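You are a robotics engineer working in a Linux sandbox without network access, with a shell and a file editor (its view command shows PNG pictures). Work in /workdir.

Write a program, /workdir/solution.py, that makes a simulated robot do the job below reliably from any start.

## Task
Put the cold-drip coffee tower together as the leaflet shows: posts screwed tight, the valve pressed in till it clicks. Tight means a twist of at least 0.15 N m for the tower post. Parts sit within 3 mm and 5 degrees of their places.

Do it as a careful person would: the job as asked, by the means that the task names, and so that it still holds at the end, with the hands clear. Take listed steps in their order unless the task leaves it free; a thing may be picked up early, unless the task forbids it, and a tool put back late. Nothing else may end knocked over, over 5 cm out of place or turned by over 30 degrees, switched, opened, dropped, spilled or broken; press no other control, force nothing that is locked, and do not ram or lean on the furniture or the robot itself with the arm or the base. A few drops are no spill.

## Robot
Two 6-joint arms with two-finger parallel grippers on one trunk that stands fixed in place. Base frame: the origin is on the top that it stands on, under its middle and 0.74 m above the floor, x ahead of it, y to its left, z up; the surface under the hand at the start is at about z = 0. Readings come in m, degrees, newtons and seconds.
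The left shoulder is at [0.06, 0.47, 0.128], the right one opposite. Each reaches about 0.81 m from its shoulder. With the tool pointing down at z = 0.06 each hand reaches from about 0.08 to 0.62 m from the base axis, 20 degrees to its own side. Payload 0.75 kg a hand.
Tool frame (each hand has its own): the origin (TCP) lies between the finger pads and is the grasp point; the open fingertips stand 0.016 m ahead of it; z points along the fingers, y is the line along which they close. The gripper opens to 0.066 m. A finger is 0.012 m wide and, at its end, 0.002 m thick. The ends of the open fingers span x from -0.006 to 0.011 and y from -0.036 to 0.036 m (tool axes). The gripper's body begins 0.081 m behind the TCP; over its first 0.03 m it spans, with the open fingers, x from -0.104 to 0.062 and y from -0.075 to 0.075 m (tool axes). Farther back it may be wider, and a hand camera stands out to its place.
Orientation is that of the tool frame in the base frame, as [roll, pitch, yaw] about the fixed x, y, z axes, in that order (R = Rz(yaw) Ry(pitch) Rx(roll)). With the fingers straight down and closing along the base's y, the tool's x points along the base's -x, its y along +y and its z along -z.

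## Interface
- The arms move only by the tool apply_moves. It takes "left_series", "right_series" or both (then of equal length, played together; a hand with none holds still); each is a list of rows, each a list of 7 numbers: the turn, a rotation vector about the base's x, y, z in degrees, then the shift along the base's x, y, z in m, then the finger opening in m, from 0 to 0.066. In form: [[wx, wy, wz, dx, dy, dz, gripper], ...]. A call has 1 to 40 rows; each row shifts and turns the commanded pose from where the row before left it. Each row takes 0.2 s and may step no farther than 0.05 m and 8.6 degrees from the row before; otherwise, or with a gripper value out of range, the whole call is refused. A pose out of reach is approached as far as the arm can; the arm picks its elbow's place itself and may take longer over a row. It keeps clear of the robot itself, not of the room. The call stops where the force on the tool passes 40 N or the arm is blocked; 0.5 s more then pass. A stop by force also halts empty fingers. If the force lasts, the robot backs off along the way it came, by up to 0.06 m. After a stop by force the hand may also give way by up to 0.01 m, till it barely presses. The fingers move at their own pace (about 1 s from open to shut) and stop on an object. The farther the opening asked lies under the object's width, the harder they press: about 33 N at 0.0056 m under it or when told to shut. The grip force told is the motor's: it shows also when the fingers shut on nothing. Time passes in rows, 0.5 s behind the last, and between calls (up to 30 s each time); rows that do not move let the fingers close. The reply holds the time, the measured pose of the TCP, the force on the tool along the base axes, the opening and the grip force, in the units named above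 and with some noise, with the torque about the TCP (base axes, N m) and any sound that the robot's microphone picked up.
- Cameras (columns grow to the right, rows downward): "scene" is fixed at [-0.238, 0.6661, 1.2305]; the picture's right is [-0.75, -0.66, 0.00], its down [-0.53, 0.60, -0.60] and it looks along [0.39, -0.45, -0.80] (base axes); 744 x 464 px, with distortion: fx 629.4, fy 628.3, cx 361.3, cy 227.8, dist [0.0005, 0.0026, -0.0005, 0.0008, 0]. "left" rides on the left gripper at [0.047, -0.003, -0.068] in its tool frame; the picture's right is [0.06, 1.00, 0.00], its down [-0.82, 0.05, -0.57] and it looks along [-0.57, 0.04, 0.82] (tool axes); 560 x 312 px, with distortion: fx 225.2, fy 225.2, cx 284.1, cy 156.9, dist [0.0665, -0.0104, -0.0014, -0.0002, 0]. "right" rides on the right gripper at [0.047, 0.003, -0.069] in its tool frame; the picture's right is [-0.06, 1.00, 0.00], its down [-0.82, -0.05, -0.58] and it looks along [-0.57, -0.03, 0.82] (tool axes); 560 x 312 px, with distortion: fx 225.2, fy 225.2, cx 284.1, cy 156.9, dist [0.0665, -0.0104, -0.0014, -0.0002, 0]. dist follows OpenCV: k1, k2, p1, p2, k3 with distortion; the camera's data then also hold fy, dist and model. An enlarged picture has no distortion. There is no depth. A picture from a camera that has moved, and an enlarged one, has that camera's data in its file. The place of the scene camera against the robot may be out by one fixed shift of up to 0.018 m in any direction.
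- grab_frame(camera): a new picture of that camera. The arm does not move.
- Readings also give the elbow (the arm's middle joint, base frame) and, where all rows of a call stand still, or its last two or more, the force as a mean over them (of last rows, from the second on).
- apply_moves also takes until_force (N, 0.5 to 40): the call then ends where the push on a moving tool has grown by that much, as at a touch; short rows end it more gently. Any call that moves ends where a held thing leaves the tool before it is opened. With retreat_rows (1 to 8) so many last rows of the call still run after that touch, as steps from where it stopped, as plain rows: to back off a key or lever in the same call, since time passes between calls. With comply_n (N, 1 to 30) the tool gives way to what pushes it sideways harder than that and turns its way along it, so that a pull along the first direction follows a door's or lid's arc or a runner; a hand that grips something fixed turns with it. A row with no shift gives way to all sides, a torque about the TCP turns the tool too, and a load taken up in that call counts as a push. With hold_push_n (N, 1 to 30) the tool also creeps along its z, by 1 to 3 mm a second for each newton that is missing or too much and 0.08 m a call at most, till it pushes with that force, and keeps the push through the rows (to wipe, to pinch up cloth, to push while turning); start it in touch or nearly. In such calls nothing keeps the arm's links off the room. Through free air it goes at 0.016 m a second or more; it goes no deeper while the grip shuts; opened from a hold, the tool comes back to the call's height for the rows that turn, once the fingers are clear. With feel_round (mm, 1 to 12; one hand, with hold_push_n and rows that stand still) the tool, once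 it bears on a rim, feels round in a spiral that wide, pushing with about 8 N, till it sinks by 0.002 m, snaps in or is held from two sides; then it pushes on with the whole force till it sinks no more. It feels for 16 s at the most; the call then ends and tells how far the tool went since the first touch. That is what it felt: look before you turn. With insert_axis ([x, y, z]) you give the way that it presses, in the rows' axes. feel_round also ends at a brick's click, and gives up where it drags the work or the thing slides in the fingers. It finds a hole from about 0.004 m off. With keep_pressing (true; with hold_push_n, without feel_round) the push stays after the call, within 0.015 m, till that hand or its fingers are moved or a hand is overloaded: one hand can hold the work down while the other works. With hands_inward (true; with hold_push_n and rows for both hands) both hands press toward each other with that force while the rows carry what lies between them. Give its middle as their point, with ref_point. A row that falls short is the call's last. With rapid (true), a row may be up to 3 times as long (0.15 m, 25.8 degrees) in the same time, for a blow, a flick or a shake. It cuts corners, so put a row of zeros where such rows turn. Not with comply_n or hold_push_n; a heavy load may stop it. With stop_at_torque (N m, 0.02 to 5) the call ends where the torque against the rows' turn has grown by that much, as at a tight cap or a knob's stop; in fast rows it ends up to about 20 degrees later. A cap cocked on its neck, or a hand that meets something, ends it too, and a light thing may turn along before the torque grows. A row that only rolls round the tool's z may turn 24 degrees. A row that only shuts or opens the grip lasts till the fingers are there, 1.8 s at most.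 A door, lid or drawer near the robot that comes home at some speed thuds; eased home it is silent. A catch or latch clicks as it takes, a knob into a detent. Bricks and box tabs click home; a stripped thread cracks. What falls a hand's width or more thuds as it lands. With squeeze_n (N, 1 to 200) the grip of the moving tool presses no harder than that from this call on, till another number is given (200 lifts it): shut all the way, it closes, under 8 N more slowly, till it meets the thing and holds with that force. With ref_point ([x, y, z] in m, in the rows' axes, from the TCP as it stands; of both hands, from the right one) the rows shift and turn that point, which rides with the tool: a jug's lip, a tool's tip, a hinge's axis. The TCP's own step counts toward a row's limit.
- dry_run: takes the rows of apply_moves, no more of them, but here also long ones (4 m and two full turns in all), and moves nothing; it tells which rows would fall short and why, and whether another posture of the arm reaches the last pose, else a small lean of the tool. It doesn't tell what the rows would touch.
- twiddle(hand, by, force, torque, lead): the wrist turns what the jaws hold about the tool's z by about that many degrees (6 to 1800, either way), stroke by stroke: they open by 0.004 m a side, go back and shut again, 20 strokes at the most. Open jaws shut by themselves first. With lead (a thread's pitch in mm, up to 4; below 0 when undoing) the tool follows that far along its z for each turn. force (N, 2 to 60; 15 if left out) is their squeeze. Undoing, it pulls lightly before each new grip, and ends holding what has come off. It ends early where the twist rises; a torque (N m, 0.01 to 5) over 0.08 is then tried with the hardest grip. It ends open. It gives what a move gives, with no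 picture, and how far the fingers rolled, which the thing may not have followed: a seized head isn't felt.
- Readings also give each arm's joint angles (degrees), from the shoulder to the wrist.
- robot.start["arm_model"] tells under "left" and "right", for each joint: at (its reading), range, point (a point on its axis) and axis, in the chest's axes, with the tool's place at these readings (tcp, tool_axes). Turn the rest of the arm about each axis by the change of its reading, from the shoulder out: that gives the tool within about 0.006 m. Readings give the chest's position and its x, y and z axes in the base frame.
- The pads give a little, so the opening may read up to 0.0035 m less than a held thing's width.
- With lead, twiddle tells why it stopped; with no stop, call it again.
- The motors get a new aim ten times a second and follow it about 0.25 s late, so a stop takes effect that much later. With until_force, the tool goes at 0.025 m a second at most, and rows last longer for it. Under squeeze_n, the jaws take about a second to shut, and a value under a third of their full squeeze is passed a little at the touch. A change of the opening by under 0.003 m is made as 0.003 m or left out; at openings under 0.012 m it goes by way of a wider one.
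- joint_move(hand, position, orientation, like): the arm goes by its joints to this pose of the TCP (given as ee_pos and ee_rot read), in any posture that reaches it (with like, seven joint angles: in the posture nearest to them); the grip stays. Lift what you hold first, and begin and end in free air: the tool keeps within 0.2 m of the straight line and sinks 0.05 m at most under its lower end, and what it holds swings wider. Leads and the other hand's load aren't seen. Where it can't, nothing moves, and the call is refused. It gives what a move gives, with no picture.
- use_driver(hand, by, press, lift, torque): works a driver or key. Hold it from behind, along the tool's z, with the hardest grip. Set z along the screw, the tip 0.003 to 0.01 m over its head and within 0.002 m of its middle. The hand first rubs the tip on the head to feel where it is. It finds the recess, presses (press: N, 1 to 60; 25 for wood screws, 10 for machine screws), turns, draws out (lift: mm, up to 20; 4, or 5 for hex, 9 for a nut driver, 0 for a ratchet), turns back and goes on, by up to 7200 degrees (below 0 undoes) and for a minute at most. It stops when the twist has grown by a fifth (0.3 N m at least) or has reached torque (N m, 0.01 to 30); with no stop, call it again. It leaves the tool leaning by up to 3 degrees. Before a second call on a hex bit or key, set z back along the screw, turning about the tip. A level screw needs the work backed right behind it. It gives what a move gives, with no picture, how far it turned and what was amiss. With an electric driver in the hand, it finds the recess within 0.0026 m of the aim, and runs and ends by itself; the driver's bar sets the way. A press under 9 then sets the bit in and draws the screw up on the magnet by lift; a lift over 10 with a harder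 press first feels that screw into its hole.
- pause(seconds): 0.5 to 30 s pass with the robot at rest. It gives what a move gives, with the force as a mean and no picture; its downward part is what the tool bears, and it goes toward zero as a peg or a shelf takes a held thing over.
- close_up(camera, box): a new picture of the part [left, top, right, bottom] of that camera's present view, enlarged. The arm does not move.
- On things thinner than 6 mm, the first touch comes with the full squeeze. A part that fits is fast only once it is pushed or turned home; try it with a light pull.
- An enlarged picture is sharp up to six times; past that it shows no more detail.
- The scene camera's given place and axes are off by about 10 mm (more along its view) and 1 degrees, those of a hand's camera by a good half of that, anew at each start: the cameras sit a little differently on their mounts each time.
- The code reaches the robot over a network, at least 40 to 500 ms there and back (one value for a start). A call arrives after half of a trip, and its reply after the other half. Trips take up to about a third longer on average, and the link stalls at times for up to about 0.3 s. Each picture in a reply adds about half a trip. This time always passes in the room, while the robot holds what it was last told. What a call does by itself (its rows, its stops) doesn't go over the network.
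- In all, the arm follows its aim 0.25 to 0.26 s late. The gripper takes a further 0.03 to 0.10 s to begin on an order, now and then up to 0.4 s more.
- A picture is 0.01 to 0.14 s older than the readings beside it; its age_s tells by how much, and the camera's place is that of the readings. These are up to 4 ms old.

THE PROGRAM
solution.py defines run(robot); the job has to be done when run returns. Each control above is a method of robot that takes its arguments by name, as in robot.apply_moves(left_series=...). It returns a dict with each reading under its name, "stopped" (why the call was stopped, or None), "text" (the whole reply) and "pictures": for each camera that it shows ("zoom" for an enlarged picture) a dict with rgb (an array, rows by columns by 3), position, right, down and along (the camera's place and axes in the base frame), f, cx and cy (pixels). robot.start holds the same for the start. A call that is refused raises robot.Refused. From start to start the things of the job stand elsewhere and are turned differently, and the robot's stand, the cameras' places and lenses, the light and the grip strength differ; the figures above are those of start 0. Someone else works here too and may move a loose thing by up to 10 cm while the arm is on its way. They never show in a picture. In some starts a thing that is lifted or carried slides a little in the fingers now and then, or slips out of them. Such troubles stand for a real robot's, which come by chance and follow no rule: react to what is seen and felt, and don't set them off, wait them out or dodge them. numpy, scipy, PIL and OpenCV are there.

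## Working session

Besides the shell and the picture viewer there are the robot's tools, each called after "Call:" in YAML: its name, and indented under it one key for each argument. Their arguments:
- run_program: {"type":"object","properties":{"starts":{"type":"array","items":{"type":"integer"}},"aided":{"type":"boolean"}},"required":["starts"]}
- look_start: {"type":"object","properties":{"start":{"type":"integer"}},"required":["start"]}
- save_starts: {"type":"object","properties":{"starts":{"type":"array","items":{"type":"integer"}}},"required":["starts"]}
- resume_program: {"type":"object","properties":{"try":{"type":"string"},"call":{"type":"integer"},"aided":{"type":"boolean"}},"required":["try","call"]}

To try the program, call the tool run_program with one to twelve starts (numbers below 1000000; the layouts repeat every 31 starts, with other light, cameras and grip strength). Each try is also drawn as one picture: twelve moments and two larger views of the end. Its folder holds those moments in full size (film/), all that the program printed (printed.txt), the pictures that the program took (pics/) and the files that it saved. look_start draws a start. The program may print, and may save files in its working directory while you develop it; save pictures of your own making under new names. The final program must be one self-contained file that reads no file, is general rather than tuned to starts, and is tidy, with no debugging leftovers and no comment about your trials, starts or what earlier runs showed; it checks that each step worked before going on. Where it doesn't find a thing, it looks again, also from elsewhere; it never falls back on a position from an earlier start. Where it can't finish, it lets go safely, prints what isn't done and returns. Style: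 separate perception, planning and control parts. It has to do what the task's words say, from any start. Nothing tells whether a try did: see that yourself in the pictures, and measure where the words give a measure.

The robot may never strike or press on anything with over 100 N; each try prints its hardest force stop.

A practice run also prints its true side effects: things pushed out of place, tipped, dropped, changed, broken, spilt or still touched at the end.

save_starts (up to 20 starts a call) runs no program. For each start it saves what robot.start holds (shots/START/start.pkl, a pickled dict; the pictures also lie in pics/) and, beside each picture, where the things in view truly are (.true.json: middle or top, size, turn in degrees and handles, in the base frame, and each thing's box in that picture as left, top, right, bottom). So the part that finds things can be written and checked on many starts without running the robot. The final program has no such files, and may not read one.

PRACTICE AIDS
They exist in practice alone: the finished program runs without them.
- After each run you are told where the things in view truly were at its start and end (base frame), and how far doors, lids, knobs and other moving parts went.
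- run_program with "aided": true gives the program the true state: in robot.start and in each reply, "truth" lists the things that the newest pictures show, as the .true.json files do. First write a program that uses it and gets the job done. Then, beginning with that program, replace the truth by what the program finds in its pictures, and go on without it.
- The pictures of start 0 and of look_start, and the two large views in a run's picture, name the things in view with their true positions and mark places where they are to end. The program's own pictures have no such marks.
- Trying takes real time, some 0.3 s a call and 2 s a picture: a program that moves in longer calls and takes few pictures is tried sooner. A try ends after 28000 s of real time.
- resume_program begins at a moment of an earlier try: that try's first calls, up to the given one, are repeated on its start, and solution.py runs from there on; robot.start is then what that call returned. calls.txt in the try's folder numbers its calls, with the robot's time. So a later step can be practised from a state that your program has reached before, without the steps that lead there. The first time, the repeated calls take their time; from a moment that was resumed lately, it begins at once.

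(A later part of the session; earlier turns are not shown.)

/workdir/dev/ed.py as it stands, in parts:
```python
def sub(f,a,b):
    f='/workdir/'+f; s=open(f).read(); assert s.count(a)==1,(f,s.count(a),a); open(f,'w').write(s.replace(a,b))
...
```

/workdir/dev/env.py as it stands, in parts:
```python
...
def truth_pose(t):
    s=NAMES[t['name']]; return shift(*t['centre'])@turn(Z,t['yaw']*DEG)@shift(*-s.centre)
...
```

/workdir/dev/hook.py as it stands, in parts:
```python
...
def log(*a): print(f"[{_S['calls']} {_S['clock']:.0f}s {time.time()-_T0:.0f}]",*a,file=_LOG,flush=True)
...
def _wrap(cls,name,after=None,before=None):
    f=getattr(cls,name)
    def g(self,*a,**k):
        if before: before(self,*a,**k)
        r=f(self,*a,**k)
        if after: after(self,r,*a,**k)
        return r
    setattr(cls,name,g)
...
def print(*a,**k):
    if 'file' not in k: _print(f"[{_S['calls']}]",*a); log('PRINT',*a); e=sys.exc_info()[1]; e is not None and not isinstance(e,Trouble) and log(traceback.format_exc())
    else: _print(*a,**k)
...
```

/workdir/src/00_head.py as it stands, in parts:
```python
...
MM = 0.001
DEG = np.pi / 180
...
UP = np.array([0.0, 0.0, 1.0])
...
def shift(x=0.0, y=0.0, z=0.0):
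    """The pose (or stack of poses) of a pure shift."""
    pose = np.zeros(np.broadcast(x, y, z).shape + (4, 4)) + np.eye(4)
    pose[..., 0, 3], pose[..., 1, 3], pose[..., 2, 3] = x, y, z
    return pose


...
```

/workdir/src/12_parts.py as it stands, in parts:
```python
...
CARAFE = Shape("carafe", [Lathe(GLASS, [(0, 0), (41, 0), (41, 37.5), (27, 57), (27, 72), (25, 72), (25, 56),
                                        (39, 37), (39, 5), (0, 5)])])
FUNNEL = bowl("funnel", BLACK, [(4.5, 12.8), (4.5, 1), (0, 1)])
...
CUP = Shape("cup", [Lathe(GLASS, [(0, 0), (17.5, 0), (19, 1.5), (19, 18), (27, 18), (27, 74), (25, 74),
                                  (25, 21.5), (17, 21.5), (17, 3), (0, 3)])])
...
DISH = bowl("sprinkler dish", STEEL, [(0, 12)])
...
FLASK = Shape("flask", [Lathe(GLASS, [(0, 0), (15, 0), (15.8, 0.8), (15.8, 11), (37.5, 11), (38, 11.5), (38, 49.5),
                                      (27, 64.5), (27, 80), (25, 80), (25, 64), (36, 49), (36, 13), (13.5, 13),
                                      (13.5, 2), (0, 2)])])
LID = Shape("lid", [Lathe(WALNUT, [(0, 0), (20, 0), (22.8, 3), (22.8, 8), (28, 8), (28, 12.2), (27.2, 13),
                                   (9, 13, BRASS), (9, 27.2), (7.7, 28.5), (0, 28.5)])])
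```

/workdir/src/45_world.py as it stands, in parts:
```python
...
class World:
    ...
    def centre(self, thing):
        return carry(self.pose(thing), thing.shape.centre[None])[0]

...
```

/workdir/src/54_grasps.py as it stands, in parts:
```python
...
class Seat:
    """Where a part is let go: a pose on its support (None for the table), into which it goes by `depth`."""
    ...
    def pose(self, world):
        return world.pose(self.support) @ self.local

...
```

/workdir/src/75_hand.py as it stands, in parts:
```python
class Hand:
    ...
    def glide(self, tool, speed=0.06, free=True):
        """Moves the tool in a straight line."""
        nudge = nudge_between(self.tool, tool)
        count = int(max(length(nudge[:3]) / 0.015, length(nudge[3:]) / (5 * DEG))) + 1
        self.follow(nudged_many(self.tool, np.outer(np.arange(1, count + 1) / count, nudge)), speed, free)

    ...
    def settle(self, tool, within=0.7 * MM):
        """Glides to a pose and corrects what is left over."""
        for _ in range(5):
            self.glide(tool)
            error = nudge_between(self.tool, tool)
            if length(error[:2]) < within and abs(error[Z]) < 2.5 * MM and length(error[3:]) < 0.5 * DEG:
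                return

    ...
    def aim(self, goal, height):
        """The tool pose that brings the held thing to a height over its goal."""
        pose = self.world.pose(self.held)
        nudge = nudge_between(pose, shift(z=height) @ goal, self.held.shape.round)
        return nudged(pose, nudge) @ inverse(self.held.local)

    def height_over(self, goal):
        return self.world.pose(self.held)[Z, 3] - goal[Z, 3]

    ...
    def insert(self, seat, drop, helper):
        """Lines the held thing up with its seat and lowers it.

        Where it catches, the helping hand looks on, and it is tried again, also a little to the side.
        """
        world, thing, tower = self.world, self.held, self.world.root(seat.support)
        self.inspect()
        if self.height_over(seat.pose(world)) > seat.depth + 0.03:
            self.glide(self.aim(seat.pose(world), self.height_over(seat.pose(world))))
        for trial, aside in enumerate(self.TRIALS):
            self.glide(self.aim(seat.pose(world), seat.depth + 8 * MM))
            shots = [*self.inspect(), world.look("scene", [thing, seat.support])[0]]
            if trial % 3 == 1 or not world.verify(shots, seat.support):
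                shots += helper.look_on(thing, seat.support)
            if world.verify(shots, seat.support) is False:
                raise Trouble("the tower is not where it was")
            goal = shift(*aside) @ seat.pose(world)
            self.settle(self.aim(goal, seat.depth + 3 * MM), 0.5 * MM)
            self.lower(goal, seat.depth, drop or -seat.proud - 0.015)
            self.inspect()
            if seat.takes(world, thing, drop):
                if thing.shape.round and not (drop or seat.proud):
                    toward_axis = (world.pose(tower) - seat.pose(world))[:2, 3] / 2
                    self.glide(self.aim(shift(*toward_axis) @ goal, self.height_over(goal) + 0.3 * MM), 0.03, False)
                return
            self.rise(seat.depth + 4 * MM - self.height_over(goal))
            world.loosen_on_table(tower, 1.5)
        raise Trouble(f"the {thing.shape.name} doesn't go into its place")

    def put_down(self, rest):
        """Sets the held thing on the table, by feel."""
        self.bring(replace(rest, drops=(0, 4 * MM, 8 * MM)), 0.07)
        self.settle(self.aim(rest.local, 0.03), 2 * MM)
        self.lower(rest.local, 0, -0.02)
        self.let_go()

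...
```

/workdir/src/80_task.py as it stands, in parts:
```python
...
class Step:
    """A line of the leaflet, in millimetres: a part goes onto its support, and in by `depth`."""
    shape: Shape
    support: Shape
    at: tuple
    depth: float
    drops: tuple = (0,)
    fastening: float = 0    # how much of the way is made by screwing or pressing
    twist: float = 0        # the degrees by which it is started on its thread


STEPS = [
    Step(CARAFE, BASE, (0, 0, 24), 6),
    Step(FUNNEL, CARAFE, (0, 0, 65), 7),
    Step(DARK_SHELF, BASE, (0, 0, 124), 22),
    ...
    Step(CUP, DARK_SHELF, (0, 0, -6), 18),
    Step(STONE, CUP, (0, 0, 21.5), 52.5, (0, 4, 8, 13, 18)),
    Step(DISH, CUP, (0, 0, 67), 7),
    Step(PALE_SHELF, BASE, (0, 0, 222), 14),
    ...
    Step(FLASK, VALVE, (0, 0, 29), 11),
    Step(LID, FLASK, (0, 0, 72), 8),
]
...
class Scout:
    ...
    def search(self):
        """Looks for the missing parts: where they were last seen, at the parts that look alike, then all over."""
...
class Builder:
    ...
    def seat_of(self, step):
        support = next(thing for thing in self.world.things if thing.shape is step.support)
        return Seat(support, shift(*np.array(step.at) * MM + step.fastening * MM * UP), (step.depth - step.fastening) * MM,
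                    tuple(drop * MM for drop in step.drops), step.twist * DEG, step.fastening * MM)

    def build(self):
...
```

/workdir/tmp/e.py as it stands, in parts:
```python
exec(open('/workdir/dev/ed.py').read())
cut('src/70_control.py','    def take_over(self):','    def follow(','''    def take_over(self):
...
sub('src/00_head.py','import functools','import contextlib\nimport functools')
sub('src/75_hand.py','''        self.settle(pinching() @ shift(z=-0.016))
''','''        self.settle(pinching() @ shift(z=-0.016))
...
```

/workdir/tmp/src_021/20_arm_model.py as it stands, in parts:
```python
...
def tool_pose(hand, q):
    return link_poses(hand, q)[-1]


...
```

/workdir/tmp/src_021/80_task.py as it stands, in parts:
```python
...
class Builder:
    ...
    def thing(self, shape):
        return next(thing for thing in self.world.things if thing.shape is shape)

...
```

```bash
cd /workdir && cat > dev/t12.py <<'E'
exec(open('/workdir/dev/env.py').read())
import re
PAR={'lid':('flask lid','water flask'),'sprinkler dish':('sprinkler dish','grounds cup'),'funnel':('carafe funnel','coffee carafe'),'filter stone':('filter stone','grounds cup')}
def vec(s): return np.array([float(x) for x in s.split()])
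rows={k:[] for k in PAR}
for r in sorted(sum([glob.glob(f'/workdir/runs/{a}_start*') for a in sys.argv[1:]],[])):
    P=pickle.load(open(r+'/pics.pkl','rb')); L=open(r+'/log.txt').read().split('\n'); rec={x['call']:x for x in pickle.load(open(r+'/rec.pkl','rb'))}
    for i,l in enumerate(L):
        m=re.match(r'\[(\d+) .*CHECK (.*) True \[(.*?)\]',l)
        if not m or m[2] not in PAR: continue
        n=max(k for k in P if k<=int(m[1])); tr={t['name']:t for k in sorted(P) if k<=n for t in (P[k]['truth'] or []) if 'centre' in t}
        if not tr: continue
        a,b=PAR[m[2]]; true=(np.array(tr[a]['centre'])-tr[b]['centre'])[:2]*1000; ax=(np.array(tr[a]['centre'])-truth_pose(tr['coffee tower base'])[:3,3])[:2]*1000
        j=max(k for k in range(i) if ' grip ' in L[k]); c=int(re.match(r'\[(\d+)',L[j])[1]); g=re.search(r'glide touch \[(.*?)\]',L[j-1])
        if not g: continue
        h=rec[c]['hand']; mv=(tool_pose(h,rec[c]['q'])-tool_pose(h,rec[max(k for k in rec if k<c)]['q']))[:3,3]*1000
        rows[m[2]].append(np.r_[true,ax,vec(g[1])[:2],mv[:2],vec(m[3])[:2]])
        if m[2]=='lid': print(r[-11:],'true',true,'axis',ax,'resid',vec(g[1]),'moved',mv,'check',vec(m[3])[:2])
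for k,A in rows.items():
    A=np.array(A)
    if not len(A): continue
    f=lambda a:np.sqrt(np.mean(a**2))
    print(k,len(A),'rms true %.2f axis %.2f resid %.2f moved %.2f | true-resid %.2f axis-resid %.2f axis-resid-moved %.2f true-check %.2f'%(f(A[:,:2]),f(A[:,2:4]),f(A[:,4:6]),f(A[:,6:8]),f(A[:,:2]-A[:,4:6]),f(A[:,2:4]-A[:,4:6]),f(A[:,2:4]-A[:,4:6]-A[:,6:8]),f(A[:,:2]-A[:,8:10])))
E
python3 dev/t12.py 026 027 028 029
```

```text
/027_start3 true [ 0. -2.] axis [-0.43 -3.41] resid [-0.4 -0.4  0.1] moved [-0.1  0.3 -0.2] check [-0.1 -0.6]
027_start31 true [0. 1.] axis [ 0.53 -1.06] resid [-0.4  0.9 -0.3] moved [0.2 0.5 0.3] check [0.1 0.7]
027_start32 true [-1.  0.] axis [-1.11 -0.67] resid [-1.   0.4  0.4] moved [-0.1 -0.2 -0. ] check [-0.8 -0.2]
027_start33 true [ 1. -1.] axis [ 1.04 -1.85] resid [ 0.5 -0.8  1.8] moved [ 1.7 -0.8 -0.5] check [ 0.5 -0.3]
027_start35 true [ 0. -1.] axis [-0.57 -0.59] resid [ 0.1 -0.8  0.2] moved [ 0.  -0.1 -0.1] check [ 0.2 -1. ]
027_start36 true [0. 1.] axis [-0.33 -0.11] resid [-0.   0.7 -0.2] moved [-0. -0.  0.] check [-0.1  0.9]
027_start37 true [0. 1.] axis [0.49 0.53] resid [-0.5 -0.5  0.1] moved [ 0.7  0.9 -2.4] check [0.2 0.2]
027_start38 true [ 0. -1.] axis [-0.47 -1.94] resid [-0.4 -0.2 -0.1] moved [-0.4 -0.1  0.5] check [ 0.2 -0.9]
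027_start39 true [ 0. -1.] axis [-0.75 -2.58] resid [-0.7 -0.8 -0.2] moved [ 0.9  0.4 -3.7] check [-0.2 -0.4]
027_start40 true [0. 0.] axis [-0.34 -0.92] resid [-0.6  0.5  0.1] moved [-0.2  0.   1.3] check [-0.  -0.1]
028_start42 true [ 0. -2.] axis [ 0.33 -0.89] resid [ 0.5 -2.5 -0. ] moved [ 0.1  1.3 -1.9] check [ 0.2 -1.2]
028_start46 true [ 0. -2.] axis [-1.25 -1.42] resid [-0.8 -1.1  0.8] moved [ 0.5 -1.  -1.5] check [-0.4 -1. ]
028_start48 true [-1. -1.] axis [-1.94 -0.47] resid [-1.8 -0.2 -0.2] moved [ 0.1  0.2 -2.5] check [-1.9 -1.8]
028_start49 true [-1. -1.] axis [-1.37 -0.88] resid [-0.6 -0.8  0.6] moved [ 0.4  0.6 -1.5] check [-0.4 -0.6]
028_start50 true [0. 0.] axis [ 0.55 -0.45] resid [ 1.3  0.7 -0.3] moved [ 0.2 -0.4 -0.4] check [0.9 0.2]
029_start34 true [-1. -2.] axis [-1.25 -2.58] resid [-0.2 -1.2 -0.2] moved [-0.1  0.1  0. ] check [-0.9 -0.6]
029_start41 true [0. 0.] axis [ 0.37 -1.12] resid [ 0.6 -1.1 -0.3] moved [ 0.5 -0.3 -0. ] check [ 0.1 -1.1]
029_start43 true [ 0. -1.] axis [-1.17  0.16] resid [-0.4 -0.8 -0.4] moved [ 0.3 -0.2  0. ] check [-0.1 -1. ]
029_start44 true [ 0. -1.] axis [-0.24 -1.5 ] resid [ 0.2 -0.1  0.6] moved [-0.  -0.3  1.1] check [0.1 0.2]
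029_start45 true [ 0. -1.] axis [-0.51 -0.53] resid [0.4 0.1 0.2] moved [0.1 0.6 0.1] check [ 0.3 -0.2]
029_start47 true [1. 0.] axis [ 0.48 -0.29] resid [-0.1 -0.5 -0.2] moved [ 0.3 -0.5 -0.5] check [ 0.  -0.6]
lid 21 rms true 0.90 axis 1.18 resid 0.79 moved 0.52 | true-resid 0.69 axis-resid 1.00 axis-resid-moved 1.06 true-check 0.61
sprinkler dish 23 rms true 0.71 axis 0.90 resid 0.68 moved 0.36 | true-resid 0.57 axis-resid 0.78 axis-resid-moved 0.91 true-check 0.51
funnel 26 rms true 0.60 axis 0.90 resid 0.51 moved 0.42 | true-resid 0.67 axis-resid 0.80 axis-resid-moved 1.00 true-check 0.49
filter stone 5 rms true 0.71 axis 0.75 resid 0.43 moved 0.49 | true-resid 0.60 axis-resid 0.78 axis-resid-moved 0.84 true-check 0.48
```

```bash
cd /workdir && cat > dev/t13.py <<'E'
import re,glob,sys,numpy as np
np.set_printoptions(precision=2,suppress=True,linewidth=170)
out=[]
for r in sorted(sum([glob.glob(f'/workdir/runs/{a}_start*') for a in sys.argv[1:]],[])):
    L=open(r+'/log.txt').read().split('\n')
    for i,l in enumerate(L):
        if 'verify' in l and i+1<len(L) and re.search(r'glide  \[',L[i+1]):
            seq=[]; j=i+1
            while (m:=re.search(r'glide  \[(.*?)\]',L[j])): seq.append([float(x) for x in m[1].split()]); j+=1
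            if 'glide touch' in L[j]: out.append(np.array(seq))
n=np.array([len(s) for s in out]); print(len(out),np.bincount(n))
last=np.array([s[-1] for s in out]); print('final xy pct',np.percentile(np.hypot(*last[:,:2].T),[50,80,90,97]),'z',np.percentile(last[:,2],[3,10,50,90,97]))
for s in [s for s in out if len(s)==5][:12]: print(' '.join(str(x) for x in s))
E
python3 dev/t13.py 027 028 029
```

```text
368 [ 0 73 86 66 48 95]
final xy pct [0.36 0.58 0.94 1.44] z [-1.8  -1.4  -0.1   1.23  2.  ]
[-0.5 -1.  -1.3] [-0.5 -0.9 -0.8] [-0.2 -0.8 -0.5] [ 0.1 -0.6 -0.3] [ 1.3  0.3 -0.4]
[ 0.4 -0.7 -0.6] [-0.9  0.9 -0.5] [-0.1  1.4  1.3] [-0.3 -1.6 -2.3] [0.6 0.6 0.1]
[0.9 0.3 0.2] [-0.2 -0.7 -0.2] [-0.2 -0.5 -0.7] [-1.  -0.8  1.3] [-0.9 -0.4  2.6]
[-1.4  1.4  0.3] [-0.6 -0.3 -0.5] [ 1.5  1.3 -0.1] [ 0.5 -1.4 -1.9] [-0.   0.4  5.1]
[ 1.3 -0.   0.6] [-0.3  1.2 -2.1] [-0.5  0.4 -0. ] [ 1.  -0.3 -1.4] [-0.2 -0.1 -1.6]
[-1.   0.8  0.1] [-0.5  0.9 -0. ] [0.9 0.7 0.5] [-0.9 -1.1  2. ] [-0.4 -0.6  1.2]
[-0.1  0.7 -0.4] [ 0.2  1.1 -0.4] [0.2 0.7 1.5] [0.1 0.7 1.4] [-0.   1.2 -1.4]
[1.  0.3 0.2] [-0.1 -1.3  0.1] [-0.1 -1.1  0.3] [ 0.4  1.  -0.3] [ 0.5  0.6 -0.4]
[-0.8 -0.3 -0.5] [-0.8  0.6 -1.2] [0.1 1.3 1.4] [0.6 0.1 0.4] [0.6 0.  0.4]
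[-0.8 -0.   0.2] [ 0.8 -0.6 -0.5] [ 0.6 -0.4 -0.5] [ 0.5 -0.5 -0.4] [ 0.3 -0.3 -0.4]
[ 0.5 -1.2 -0.2] [ 0.7 -0.9  0.1] [ 0.2  0.9 -0.6] [-0.3  0.9  0.5] [ 0.1 -0.7 -0.3]
[ 0.1 -1.  -0.6] [ 0.3  0.4 -0. ] [-0.1 -1.  -0.5] [-0.1 -0.7  2.2] [-0.9  0.2  0.8]
```

```bash
cd /workdir && cat src/54_grasps.py src/00_head.py
```

```text
@dataclass(frozen=True)
class Pinch:
    """A place at which a part can be taken, in millimetres; the fingertips go `reach` past it."""
    height: float
    width: float
    reach: float = 5
    at: tuple = (0, 0)
    yaws: tuple = tuple(range(0, 360, 15))
    cost: float = 0.0
    on_pad: float = 2       # where along the tool's x the pads meet the part


SHELF_PINCHES = [Pinch(8, 56, 4, (-26, 0), (0, 180), 0.2), Pinch(8, 56, 4, (26, 0), (0, 180), 0.2),
                 Pinch(8, 32, 4, (0, 43), (90, 270)), Pinch(8, 32, 4, (0, 62), (90, 270), 0.7)]
PINCHES = {
    CARAFE: [Pinch(64, 54, 6)],
    FUNNEL: [Pinch(14, 58)],
    DARK_SHELF: SHELF_PINCHES,
    POST: [Pinch(74, 22, 8, on_pad=0), Pinch(50, 22, 8, cost=1.5, on_pad=0)],
    CUP: [Pinch(64, 54, 7), Pinch(40, 54, 7, cost=1.5)],
    STONE: [Pinch(38.5, 12, 4)],
    DISH: [Pinch(14, 58)],
    PALE_SHELF: SHELF_PINCHES,
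    VALVE: [Pinch(33, 48), Pinch(28, 48, 4, cost=2)],
    FLASK: [Pinch(73, 54)],
    LID: [Pinch(23, 18, 4), Pinch(10.5, 56, 3, cost=2)],
}
STANDOFF = 45 * MM
DROP_COST = 150         # for each metre that a part is let fall
CRAMPED_COST = 4        # for taking a part with the fingers barely wider than it


@dataclass(frozen=True)
class Grasp:
    """A way to hold a part: the tool leans about the line between the pads, away from the part's axis."""
    pinch: Pinch
    lean: float
    yaw: float

    @property
    def width(self):
        return self.pinch.width * MM

    @property
    def opening(self):
        return min(self.width + 14 * MM, FULLY_OPEN)

    @property
    def release(self):
        return self.width + 6 * MM

    @property
    def point(self):
        return np.array([*self.pinch.at, self.pinch.height]) * MM

    def tool(self):
        """The tool's pose in the part's axes."""
        return (shift(*self.point) @ turn(Z, self.yaw * DEG) @ turn(Y, (180 - self.lean) * DEG)
                @ shift(-self.pinch.on_pad * MM, 0, self.pinch.reach * MM - FINGERTIP))


@functools.cache
def grasps_of(shape):
    """All the grasps that the open hand can come to, along its own axis, without touching the part."""
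    grasps = []
    for pinch, lean in itertools.product(PINCHES[shape], range(-170, 181, 10)):
        for yaws in [pinch.yaws] if shape.round else [(yaw,) for yaw in pinch.yaws]:
            grasp = Grasp(pinch, lean, yaws[0])
            hand = np.vstack([part.skin for part in (GRIPPER_BODY, *fingers(grasp.opening))])
            hand = np.vstack([hand - back * UP for back in (0, 0.015, 0.03)])
            if shape.distance(carry(grasp.tool, hand[length(hand) < 0.15])).min() > 2 * MM:
                grasps += [Grasp(pinch, lean, yaw) for yaw in yaws]
    return grasps


def levelled(shape, pose):
    """A round part's pose, spun about its axis so that its y is level."""
    if not shape.round or abs(pose[Z, Z]) > 0.995:
        return pose
    return pose @ turn(Z, np.arctan2(pose[Z, Y], pose[Z, X]))


def way_costs(room, tools, opening, taking, rise=0.03):
    """The cost of working at each tool pose and of rising from it; in taking, also of coming along its axis."""
    slant = np.arccos(np.clip(-tools[:, Z, Z], -1, 1))
    costs = np.where(slant < 75 * DEG, (slant / (40 * DEG)) ** 2, np.inf)
    ways = [(tools, 1), (shift(z=rise) @ tools, 0.3)]
    if taking:
        costs += np.where(np.abs(tools[:, Z, Y]) < 0.6, 10 * tools[:, Z, Y] ** 2, np.inf)
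        ways += [(tools @ shift(z=-back), 0.15) for back in (STANDOFF, STANDOFF / 2)]
    for way, weight in ways:
        rows = np.flatnonzero(np.isfinite(costs))
        costs[rows] += weight * room.cost(way[rows], opening)
    return costs


def by_pinch(shape):
    """A shape's grasps, pinch by pinch: one of them, and the tool poses of all."""
    for _, grasps in itertools.groupby(grasps_of(shape), lambda grasp: grasp.pinch):
        grasps = list(grasps)
        yield grasps[0], np.array([grasp.tool for grasp in grasps])


def taking_costs(room, shape, pose):
    """The cost of each of a shape's grasps, for taking it from this pose."""
    costs = []
    for grasp, tools in by_pinch(shape):
        cost = way_costs(room, pose @ tools, grasp.opening, True)
        cramped = ~np.isfinite(cost)
        cost[cramped] = CRAMPED_COST + way_costs(room, pose @ tools[cramped], grasp.release, True)
        costs.append(cost + grasp.pinch.cost / 2)
    return np.concatenate(costs)


def best_of_like(shape, costs):
    """For each grasp, the least cost among those that hold the part alike; more if there is little choice."""
    if not shape.round:
        return costs
    alike = costs.reshape(-1, len(Pinch.yaws))
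    return np.repeat(alike.min(axis=1) + 2 / np.maximum(np.isfinite(alike).sum(axis=1), 1) ** 2, len(Pinch.yaws))


@dataclass(frozen=True)
class Seat:
    """Where a part is let go: a pose on its support (None for the table), into which it goes by `depth`."""
    support: object
    local: np.ndarray
    depth: float
    drops: tuple = (0.0,)       # the heights from which it may fall into place
    twist: float = 0.0          # how far it is turned clockwise before it is let go
    proud: float = 0.0          # how much deeper it goes when it is screwed or pressed home

    @property
    def entry(self):
        """The height over the seat from which a part is lined up."""
        return self.depth + 0.012

    @property
    def twists(self):
        return [turn(Z, -twist) for twist in {0, self.twist / 2, self.twist}]

    def pose(self, world):
        return world.pose(self.support) @ self.local

    def takes(self, world, thing, drop=0.0):
        """Whether the thing is in this seat, or the drop above it."""
        error = nudge_between(shift(z=drop) @ self.pose(world), world.pose(thing), thing.shape.round)
        level = -self.proud - 6 * MM < error[Z] < min(3.5 * MM, self.depth / 2)
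        return level and length(error[:2]) < 5 * MM and length(error[3:]) < 5 * DEG


def setting_costs(room, goals, hold, grasp, seat):
    """The cost of letting go at goals on a seat, with the tool at `hold` in the part's axes; a row for each drop."""
    return np.array([DROP_COST * drop + grasp.pinch.cost / 2 + np.mean(
        [way_costs(room, shift(z=drop) @ goals @ twist @ hold, grasp.release, False, max(seat.entry - drop, 0.03))
         for twist in seat.twists], axis=0) for drop in seat.drops])


def seating_costs(room, shape, pose, seat):
    """The cost of each of a shape's grasps, for putting it on the seat, which is at this pose."""
    costs = [setting_costs(room, pose, tools, grasp, seat).min(axis=0) for grasp, tools in by_pinch(shape)]
    return best_of_like(shape, np.concatenate(costs))


def placements(room, thing, grasp, pose, seat):
    """The poses, best first, at which a held thing can be let go on the seat, spun any way that is alike."""
    goals = pose @ turn(Z, np.arange(0, 360 if thing.shape.round else 1, 7.5) * DEG)
    costs = setting_costs(room, goals, inverse(thing.local), grasp, seat).ravel()
    goals = np.concatenate([shift(z=drop) @ goals for drop in seat.drops])
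    return goals[np.argsort(costs)[:np.isfinite(costs).sum()]]


@dataclass(frozen=True)
class Stroke:
    """A way to turn a standing post: come to it by `entry`, change to `grasp`, and swing about the post."""
    entry: Grasp
    grasp: Grasp
    back: float         # how far it can swing counterclockwise from the grasp's yaw
    sweep: float        # and then clockwise
    cost: float


TURNING_PINCHES = [PINCHES[POST][0], PINCHES[POST][1], Pinch(26, 22, 8, on_pad=0)]


def best_stroke(room, pose):
    """The stroke that gets most turning done. The pose of the post must not be spun."""
    yaw = bearing(room.hand, pose[:3, 3]) / DEG
    entries = [Grasp(TURNING_PINCHES[0], lean, yaw) for lean in range(0, 70, 10)]
    costs = way_costs(room, pose @ np.array([entry.tool for entry in entries]), entries[0].opening, True)
    entry, spins = entries[costs.argmin()], np.arange(-165, 166, 5) * DEG
    strokes = [Stroke(entry, entry, 0, 0, np.inf)]
    for pinch, lean in itertools.product(TURNING_PINCHES, (0, 15, 25, 35, 45, 55)):
        grasp = Grasp(pinch, lean, yaw)
        if (lean > 0 and pinch is TURNING_PINCHES[-1]) or strokes[-1].sweep > 1.5 * np.pi:
            continue
        tools = pose @ turn(Z, spins) @ grasp.tool
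        q = room.flaws.readings(tools)
        steady = np.append(np.abs(np.diff(q, axis=0)).max(axis=1) < 15 * DEG, True)
        runs, _ = ndimage.label(np.isfinite(room.cost(tools, grasp.opening) + strain(q, -2 * DEG)) & steady)
        free = spins[(runs == runs[len(spins) // 2]) & (runs > 0)]
        if len(free) > 6:
            cost = costs.min() + 2 * np.pi / np.ptp(free) + lean / 40 + pinch.cost / 10
            strokes.append(Stroke(entry, grasp, free.max(), np.ptp(free), cost))
    return min(strokes, key=lambda stroke: stroke.cost)


POKING_EDGE = np.array([8 * MM, 0, FINGERTIP])


def best_poke(room, point):
    """The cost and the tool pose for pressing down in a hollow round the point, with the shut fingers."""
    choices = itertools.product(np.arange(0, 61, 5) * DEG, np.arange(-45, 46, 15) * DEG, np.array([-4, 0, 4, 8]) * MM)
    lean, aside, beyond = np.array(list(choices)).T
    tools = (shift(*point) @ turn(Z, bearing(room.hand, point) + aside) @ shift(beyond) @ turn(Y, np.pi - lean)
             @ shift(*-POKING_EDGE))
    costs = way_costs(room, shift(z=5 * MM) @ tools, 0, False) + 0.1 * np.abs(aside) + 100 * np.abs(beyond + 2 * MM)
    return costs.min(), tools[costs.argmin()]
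"""Builds the cold-drip coffee tower with two arms.

The file has five parts:
  MODELS      the shapes of the parts and of the robot, and the arm's kinematics
  PERCEPTION  finds and follows the parts in pictures, and calibrates arms and cameras on them
  PLANNING    chooses hands, grasps, viewpoints and paths
  CONTROL     drives the soft arms to where they are wanted
  TASK        the leaflet's steps, each one checked and tried again where it failed

Lengths are in metres and angles in radians; shapes are written down in millimetres.
A pose is a 4 x 4 matrix. A nudge is a small shift and turn of a pose about its own origin.
"""
import contextlib
import functools
import itertools
import re
from dataclasses import dataclass, field, replace

import cv2
import numpy as np
from scipy import linalg, ndimage
from scipy.optimize import linear_sum_assignment
from scipy.sparse import csgraph
from scipy.spatial import ConvexHull
from scipy.spatial.transform import Rotation

MM = 0.001
DEG = np.pi / 180
X, Y, Z = range(3)
UP = np.array([0.0, 0.0, 1.0])
HANDS = ("left", "right")
OTHER_HAND = {"left": "right", "right": "left"}


class Trouble(Exception):
    """Something did not go as planned; the step may be tried again."""


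# ======================================================================================
# MODELS
# ======================================================================================

def shift(x=0.0, y=0.0, z=0.0):
    """The pose (or stack of poses) of a pure shift."""
    pose = np.zeros(np.broadcast(x, y, z).shape + (4, 4)) + np.eye(4)
    pose[..., 0, 3], pose[..., 1, 3], pose[..., 2, 3] = x, y, z
    return pose


def turn(axis, angle):
    """The pose (or stack of poses) of a pure turn about X, Y or Z."""
    i, j = (axis + 1) % 3, (axis + 2) % 3
    pose = np.zeros(np.shape(angle) + (4, 4)) + np.eye(4)
    pose[..., i, i] = pose[..., j, j] = np.cos(angle)
    pose[..., j, i] = np.sin(angle)
    pose[..., i, j] = -np.sin(angle)
    return pose


def frame(rotation, position):
    pose = np.eye(4)
    pose[:3, :3], pose[:3, 3] = rotation, position
    return pose


def inverse(pose):
    result = np.zeros_like(pose)
    result[..., :3, :3] = np.swapaxes(pose[..., :3, :3], -1, -2)
    result[..., :3, 3:] = -result[..., :3, :3] @ pose[..., :3, 3:]
    result[..., 3, 3] = 1
    return result


def carry(pose, points):
    """Points, given in a pose's axes, in the axes that the pose is given in."""
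    return points @ np.swapaxes(pose[..., :3, :3], -1, -2) + pose[..., None, :3, 3]


def nudged(pose, nudge):
    spin = cv2.Rodrigues(np.array(nudge[3:], float))[0]
    return frame(spin @ pose[:3, :3], pose[:3, 3] + nudge[:3])


def nudge_between(start, end, axis_only=False):
    """The nudge from one pose to another; with axis_only, a spin about their z is left out."""
    if axis_only:
        normal = cross_matrix(start[:3, Z]) @ end[:3, Z]
        spin = unit(normal) * np.arctan2(length(normal), start[:3, Z] @ end[:3, Z])
    else:
        spin = cv2.Rodrigues(end[:3, :3] @ start[:3, :3].T)[0].ravel()
    return np.concatenate([end[:3, 3] - start[:3, 3], spin])


def cross_matrix(v):
    return np.array([[0, -v[2], v[1]], [v[2], 0, -v[0]], [-v[1], v[0], 0]])


def length(vectors):
    return np.sqrt(np.sum(np.square(vectors), axis=-1))


def unit(vectors):
    return vectors / np.maximum(length(vectors), 1e-12)[..., None]


def tilt_of(pose):
    """The angle between a pose's z and straight up."""
    return np.arccos(np.clip(pose[..., Z, Z], -1, 1))


def midpoints(count):
    return (np.arange(count) + 0.5) / count
```

```bash
cd /workdir && cp -r src tmp/src_029 && python3 - <<'E'
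exec(open('dev/ed.py').read())
sub('src/75_hand.py','''                if thing.shape.round and not (drop or seat.proud):
                    toward_axis = (world.pose(tower) - seat.pose(world))[:2, 3] / 2
                    self.glide(self.aim(shift(*toward_axis) @ goal, self.height_over(goal) + 0.3 * MM), 0.03, False)
                return
''','''                if thing.shape.round and not (drop or seat.proud):
                    self.centre(shift(*0.7 * (world.pose(tower) - seat.pose(world))[:2, 3]) @ goal, seat.roomy)
                return
''')
sub('src/75_hand.py','''    def put_down(self, rest):
''','''    def centre(self, goal, roomy):
        """Takes the seated thing's weight again, and moves it within its play toward the goal."""
        if roomy:
            self.settle(self.aim(goal, self.height_over(goal) + 1 * MM), 0.5 * MM)
        else:
            self.glide(self.aim(goal, self.height_over(goal) + 0.3 * MM), 0.03, free=False)

    def put_down(self, rest):
''')
sub('src/54_grasps.py','''    proud: float = 0.0          # how much deeper it goes when it is screwed or pressed home
''','''    proud: float = 0.0          # how much deeper it goes when it is screwed or pressed home
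    roomy: bool = False         # whether it has so much play that it needs careful centring
''')
sub('src/80_task.py','''    twist: float = 0        # the degrees by which it is started on its thread
''','''    twist: float = 0        # the degrees by which it is started on its thread
    roomy: bool = False
''')
sub('src/80_task.py','Step(FUNNEL, CARAFE, (0, 0, 65), 7),','Step(FUNNEL, CARAFE, (0, 0, 65), 7, roomy=True),')
sub('src/80_task.py','(0, 4, 8, 13, 18)),','(0, 4, 8, 13, 18), roomy=True),')
sub('src/80_task.py','Step(DISH, CUP, (0, 0, 67), 7),','Step(DISH, CUP, (0, 0, 67), 7, roomy=True),')
sub('src/80_task.py','Step(LID, FLASK, (0, 0, 72), 8),','Step(LID, FLASK, (0, 0, 72), 8, roomy=True),')
sub('src/80_task.py','''        return Seat(support, shift(*np.array(step.at) * MM + step.fastening * MM * UP), (step.depth - step.fastening) * MM,
                    tuple(drop * MM for drop in step.drops), step.twist * DEG, step.fastening * MM)
''','''        proud, drops = step.fastening * MM, tuple(drop * MM for drop in step.drops)
        local = shift(*np.array(step.at) * MM + proud * UP)
        return Seat(support, local, step.depth * MM - proud, drops, step.twist * DEG, proud, step.roomy)
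''')
E
cat >> dev/hook.py <<'E'
def _cn(h,r,g,roomy):
    w=h.world; t=h.held; b=w.things[0]
    log('  CENTRED',t.shape.name,'goal-axis',(g-w.pose(b))[:2,3]*1000,'est-axis',(w.pose(t)-w.pose(b))[:3,3]*1000)
_wrap(Hand,'centre',_cn)
E
awk 'length>120{print FILENAME":"FNR": "$0}' src/*.py; cat src/50_room.py src/52_views.py
```

```text
src/12_parts.py:18:     *(Lathe(WALNUT, [(0, 24), (11, 24), (11, 124), (4, 124, BRASS), (4, 145), (3, 146), (0, 146)], at) for at in STUDS)])
src/30_vision.py:327:     information, demand = information[:6, :6] - np.outer(coupling, information[6, :6]), demand[:6] - coupling * demand[6]
src/50_room.py:56:         moving = [(solid, poses, margin) for (shape, poses), margin in zip(shapes, self.margins) for solid in shape.bulk]
src/50_room.py:66:                     things[rows] = np.minimum(things[rows], self._gap(k, poses[rows], points, margin + things[rows]) - margin)
src/80_task.py:36:     SWEEP = [(0.3, 0), (0.3, -0.3), (0.5, 0), (0.5, -0.3), (0.15, -0.2), (0.3, 0.25), (0.15, 0.2), (0.55, 0.2), (0.3, -0.5)]
src/80_task.py:132:             yield self.world.photograph("scene", place + 0.13 * np.array(list(itertools.product((-1, 1), (-1, 1), (0, 1)))))
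# ======================================================================================
# PLANNING
# ======================================================================================

USABLE_RANGE = np.array([[-150, 150], [-80, 64], [30, 168], [-150, 150], [13, 121], [-167, 167]]) * DEG
FOLDED = np.array([[0, -35, 110, 0, 70, 0], [0, -52, 150, 0, 45, 0], [0, -20, 135, 0, 35, 0]]) * DEG
RAISED = np.array([[0, -35, 85, 0, 70, 0], [0, -10, 60, 0, 85, 0]]) * DEG


def strain(q, give=0.0):
    """How awkward postures are: zero well inside the usable ranges, infinite outside them by more than `give`."""
    margin = (np.minimum(q - USABLE_RANGE[:, 0], USABLE_RANGE[:, 1] - q) + give) / (15 * DEG)
    cost = np.sum(np.maximum(1 - margin, 0) ** 2 / (0.25 + np.abs(margin)), axis=-1)
    return np.where(np.all(margin > 0, axis=-1), cost, np.inf)


def first_easy(costs, enough):
    """The index of the first cost that is low enough, else of the lowest; of the last if all are infinite."""
    return np.argmin(np.maximum(costs, enough)) if np.isfinite(costs).any() else -1


def at_waist(q, waist):
    return np.append(waist, q[1:])


@functools.lru_cache(maxsize=512)
def probes(solid, spacing):
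    return solid.skin(spacing)


class Room:
    """All that one arm, and what it holds, has to keep clear of."""
    FAR = 0.04
    MARGINS = np.array([15, 15, 15, 15, 15, 7, 1.5, 5, 0]) * MM     # as in `arm_shapes`, then the load

    def __init__(self, world, hand, but=(), other_arm=None, caution=1):
        self.flaws, self.hand = world.flaws[hand], hand
        self.margins, self.give = caution * self.MARGINS, (1 - caution) * 8 * DEG
        other = OTHER_HAND[hand]
        links = world.links(other) if other_arm is None else world.flaws[other].links(other_arm)
        items = FIXTURES + [(TURRET_ZONE, world.links(hand)[0])] + arm_shapes(links, world.link.opening(other))
        items += [(thing.shape, world.pose(thing)) for thing in world.placed()
                  if thing.bearer != hand and thing not in but]
        self.solids = [(solid, inverse(pose)) for shape, pose in items for solid in shape.bulk]
        skins = [carry(pose, probes(solid, solid.radius / 3)) for shape, pose in items for solid in shape.bulk]
        self.low = np.array([skin.min(axis=0) for skin in skins])
        self.high = np.array([skin.max(axis=0) for skin in skins])

    def clearance(self, q, opening, load=None):
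        """For each posture, the room to spare toward things and toward the table.

        The load is a shape and its pose in the tool's axes.
        """
        links = self.flaws.links(q)
        shapes = arm_shapes(links, opening) + ([(load[0], links[-1] @ load[1])] if load else [])
        moving = [(solid, poses, margin) for (shape, poses), margin in zip(shapes, self.margins) for solid in shape.bulk]
        things, table = np.full((2, len(q)), self.FAR)
        for solid, poses, margin in moving[3:]:
            points = probes(solid, max(5 * MM, 1.3 * margin, solid.radius / 12))
            table = np.minimum(table, (poses[:, Z, :3] @ points.T + poses[:, Z, 3:]).min(axis=1) - margin)
            centres = carry(poses, solid.centre[None])
            apart = length(np.maximum(np.maximum(self.low - centres, centres - self.high), 0)) - solid.radius - margin
            for k in np.argsort(apart.min(axis=0)):
                rows = np.flatnonzero((apart[:, k] < things) & (things > -5 * MM))
                if len(rows):
                    things[rows] = np.minimum(things[rows], self._gap(k, poses[rows], points, margin + things[rows]) - margin)
        return things, table

    def _gap(self, k, poses, points, of_interest):
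        solid, to_solid = self.solids[k]
        spots = carry(poses, points)
        outside = np.maximum(self.low[k] - spots, spots - self.high[k]).max(axis=2)
        near = outside < np.maximum(of_interest, 0)[:, None]
        gaps = np.full(near.shape, np.inf)
        gaps[near] = np.maximum(solid.distance(carry(to_solid, spots[near])), outside[near])
        return gaps.min(axis=1)

    def cost(self, tools, opening):
        """How poor each tool pose is to be at: infinite where it is out of reach or collides."""
        q = self.flaws.readings(tools)
        cost = strain(q, self.give)
        rows = np.flatnonzero(np.isfinite(cost))
        if len(rows):
            things, table = self.clearance(q[rows], opening)
            least = np.minimum(things, table)
            cost[rows] += 2 * np.maximum(1 - things / (12 * MM), 0) ** 2
            cost[rows] += np.where(least > 0, 3 * np.maximum(1 - least / (2.5 * MM), 0) ** 2, np.inf)
        return cost


def travel_between(a, b):
    return length((a - b) * [0.5, 0.5, 0.4, 0.15, 0.2, 0.08])


def waypoints(room, start, goal):
    """Postures that a path may go through: above and behind its ends, folded up, and some at random."""
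    tools = room.flaws.links(np.array([start, goal]))[-1]
    poses = [shift(z=height) @ tools for height in (0.04, 0.08, 0.13, 0.19, 0.26)]
    poses += [tools @ shift(z=-distance) for distance in (0.05, 0.11)]
    lifted = room.flaws.readings(np.concatenate(poses))
    shoulder_back = [end - np.eye(6)[SHOULDER] * angle * DEG for end in (start, goal) for angle in (10, 22, 36)]
    folded = np.array([posture + np.array([1, 0, 0, 0, 0, 1]) * (start + share * (goal - start))
                       for posture in (FOLDED[0], *RAISED) for share in (0, 0.5, 1)])
    random = np.random.default_rng(0)
    nodes = np.vstack([lifted, shoulder_back, folded])
    nodes = nodes[np.isfinite(strain(nodes))]
    nodes = np.vstack([nodes, random.choice(nodes, 30) + random.normal(0, 12 * DEG, (30, 6))])
    return np.vstack([start, goal, nodes[np.isfinite(strain(nodes))]])


def route(room, start, goal, opening, load, margin):
    """A short path of postures that keeps the margin, or near its ends as much as there is there; or None."""
    if not np.all(np.isfinite(goal)):
        return None
    ends = room.flaws.links(np.array([start, goal]))[-1]
    at_ends = np.minimum(*room.clearance(np.array([start, goal]), opening, load)) - 1.5 * MM

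    def spare(q):
        tools = room.flaws.links(q)[-1]
        away = length(tools[:, None, :3, 3] - ends[:, :3, 3]) + 0.1 * length(tools[:, None, :3, X] - ends[:, :3, X])
        needed = np.minimum(np.min(at_ends + 0.12 * np.maximum(away - 0.03, 0), axis=1), margin)
        return np.minimum(*room.clearance(q, opening, load)) - needed

    nodes = waypoints(room, start, goal)
    nodes = nodes[spare(nodes) >= 0]
    lengths = travel_between(nodes[:, None], nodes) + 0.03
    free = set()
    for _ in range(250):
        _, before = csgraph.dijkstra(lengths, indices=0, return_predecessors=True)
        path = [1]
        while path[0] > 0:
            path.insert(0, before[path[0]])
        if path[0] < 0:
            break
        for a, b in zip(path, path[1:]):
            if (a, b) not in free:
                q = np.linspace(nodes[a], nodes[b], int(lengths[a, b] / 0.014) + 2)
                if spare(q[::4]).min() < 0 or spare(q).min() < 0:
                    lengths[a, b] = lengths[b, a] = np.inf
                    break
                free.add((a, b))
        else:
            return nodes[path[1:]]
    return None


EYE = shift(0.047, 0, -0.068) @ turn(Y, -21 * DEG)      # looks just past the fingertips


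def bearing(hand, point):
    x, y = point[:2] - SHOULDERS[hand][:2]
    return np.arctan2(y, x)


def viewpoint(room, target, distance, steepness, blockers, seen_from):
    """A posture from which the hand's camera has a free view of the target, unlike the postures given."""
    choices = itertools.product((-50, -25, 0, 25, 50), (-23, -8, 7, 22), (-55, 0, 55), (1, 1.25))
    aside, steeper, roll, farther = np.array(list(choices)).T
    eyes = (shift(*target) @ turn(Z, bearing(room.hand, target) + aside * DEG)
            @ turn(Y, (90 + steepness + steeper) * DEG) @ turn(Z, roll * DEG) @ shift(z=-distance * farther))
    q = room.flaws.readings(eyes @ inverse(EYE))
    cost = strain(q) + 3 * (farther - 1) + (steeper / 30) ** 2 + 0.002 * (np.abs(aside) + np.abs(roll))
    for earlier in seen_from:
        cost += 3 * np.exp(-np.nan_to_num(length((q - earlier) * [2, 1, 1, 1, 1, 0.6]) / (45 * DEG)) ** 2)
    for k in np.flatnonzero(np.isfinite(cost)):
        around = target + 0.025 * np.array([[0, 0, 0], [1, 0, 0], [-1, 0, 0], [0, 1, 0], [0, -1, 0]]) - eyes[k, :3, 3]
        cost[k] += 4 * hidden(around, [(shape, shift(*-eyes[k, :3, 3]) @ pose) for shape, pose in blockers]).mean()
    for k in np.argsort(cost)[:np.isfinite(cost).sum()]:
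        if np.min(room.clearance(q[k:k + 1], FULLY_OPEN)) >= Room.FAR:
            return q[k]
    return None


def parking(hand, eye, points, weights):
    """Folded postures, those first in which the arm hides least of the points from the eye."""
    outward = 1 if hand == "left" else -1
    postures = np.array([at_waist(q, outward * waist * DEG) for q in FOLDED[1:] for waist in range(-15, 121, 15)])
    joints = np.stack([link_poses(hand, postures)[k][:, :3, 3] for k in (SHOULDER, ELBOW, WRIST_PITCH, -1)], axis=1)
    spine = np.linspace(joints[:, :-1], joints[:, 1:], 6, axis=1).reshape(len(postures), -1, 3) - eye
    missed_by = np.sum(spine ** 2, axis=2)[..., None] - (spine @ unit(points - eye).T) ** 2
    covered = (missed_by < 0.055 ** 2).any(axis=1) @ weights / weights.sum()
    return postures[np.argsort(covered + 0.005 * np.abs(postures[:, WAIST]))]
```

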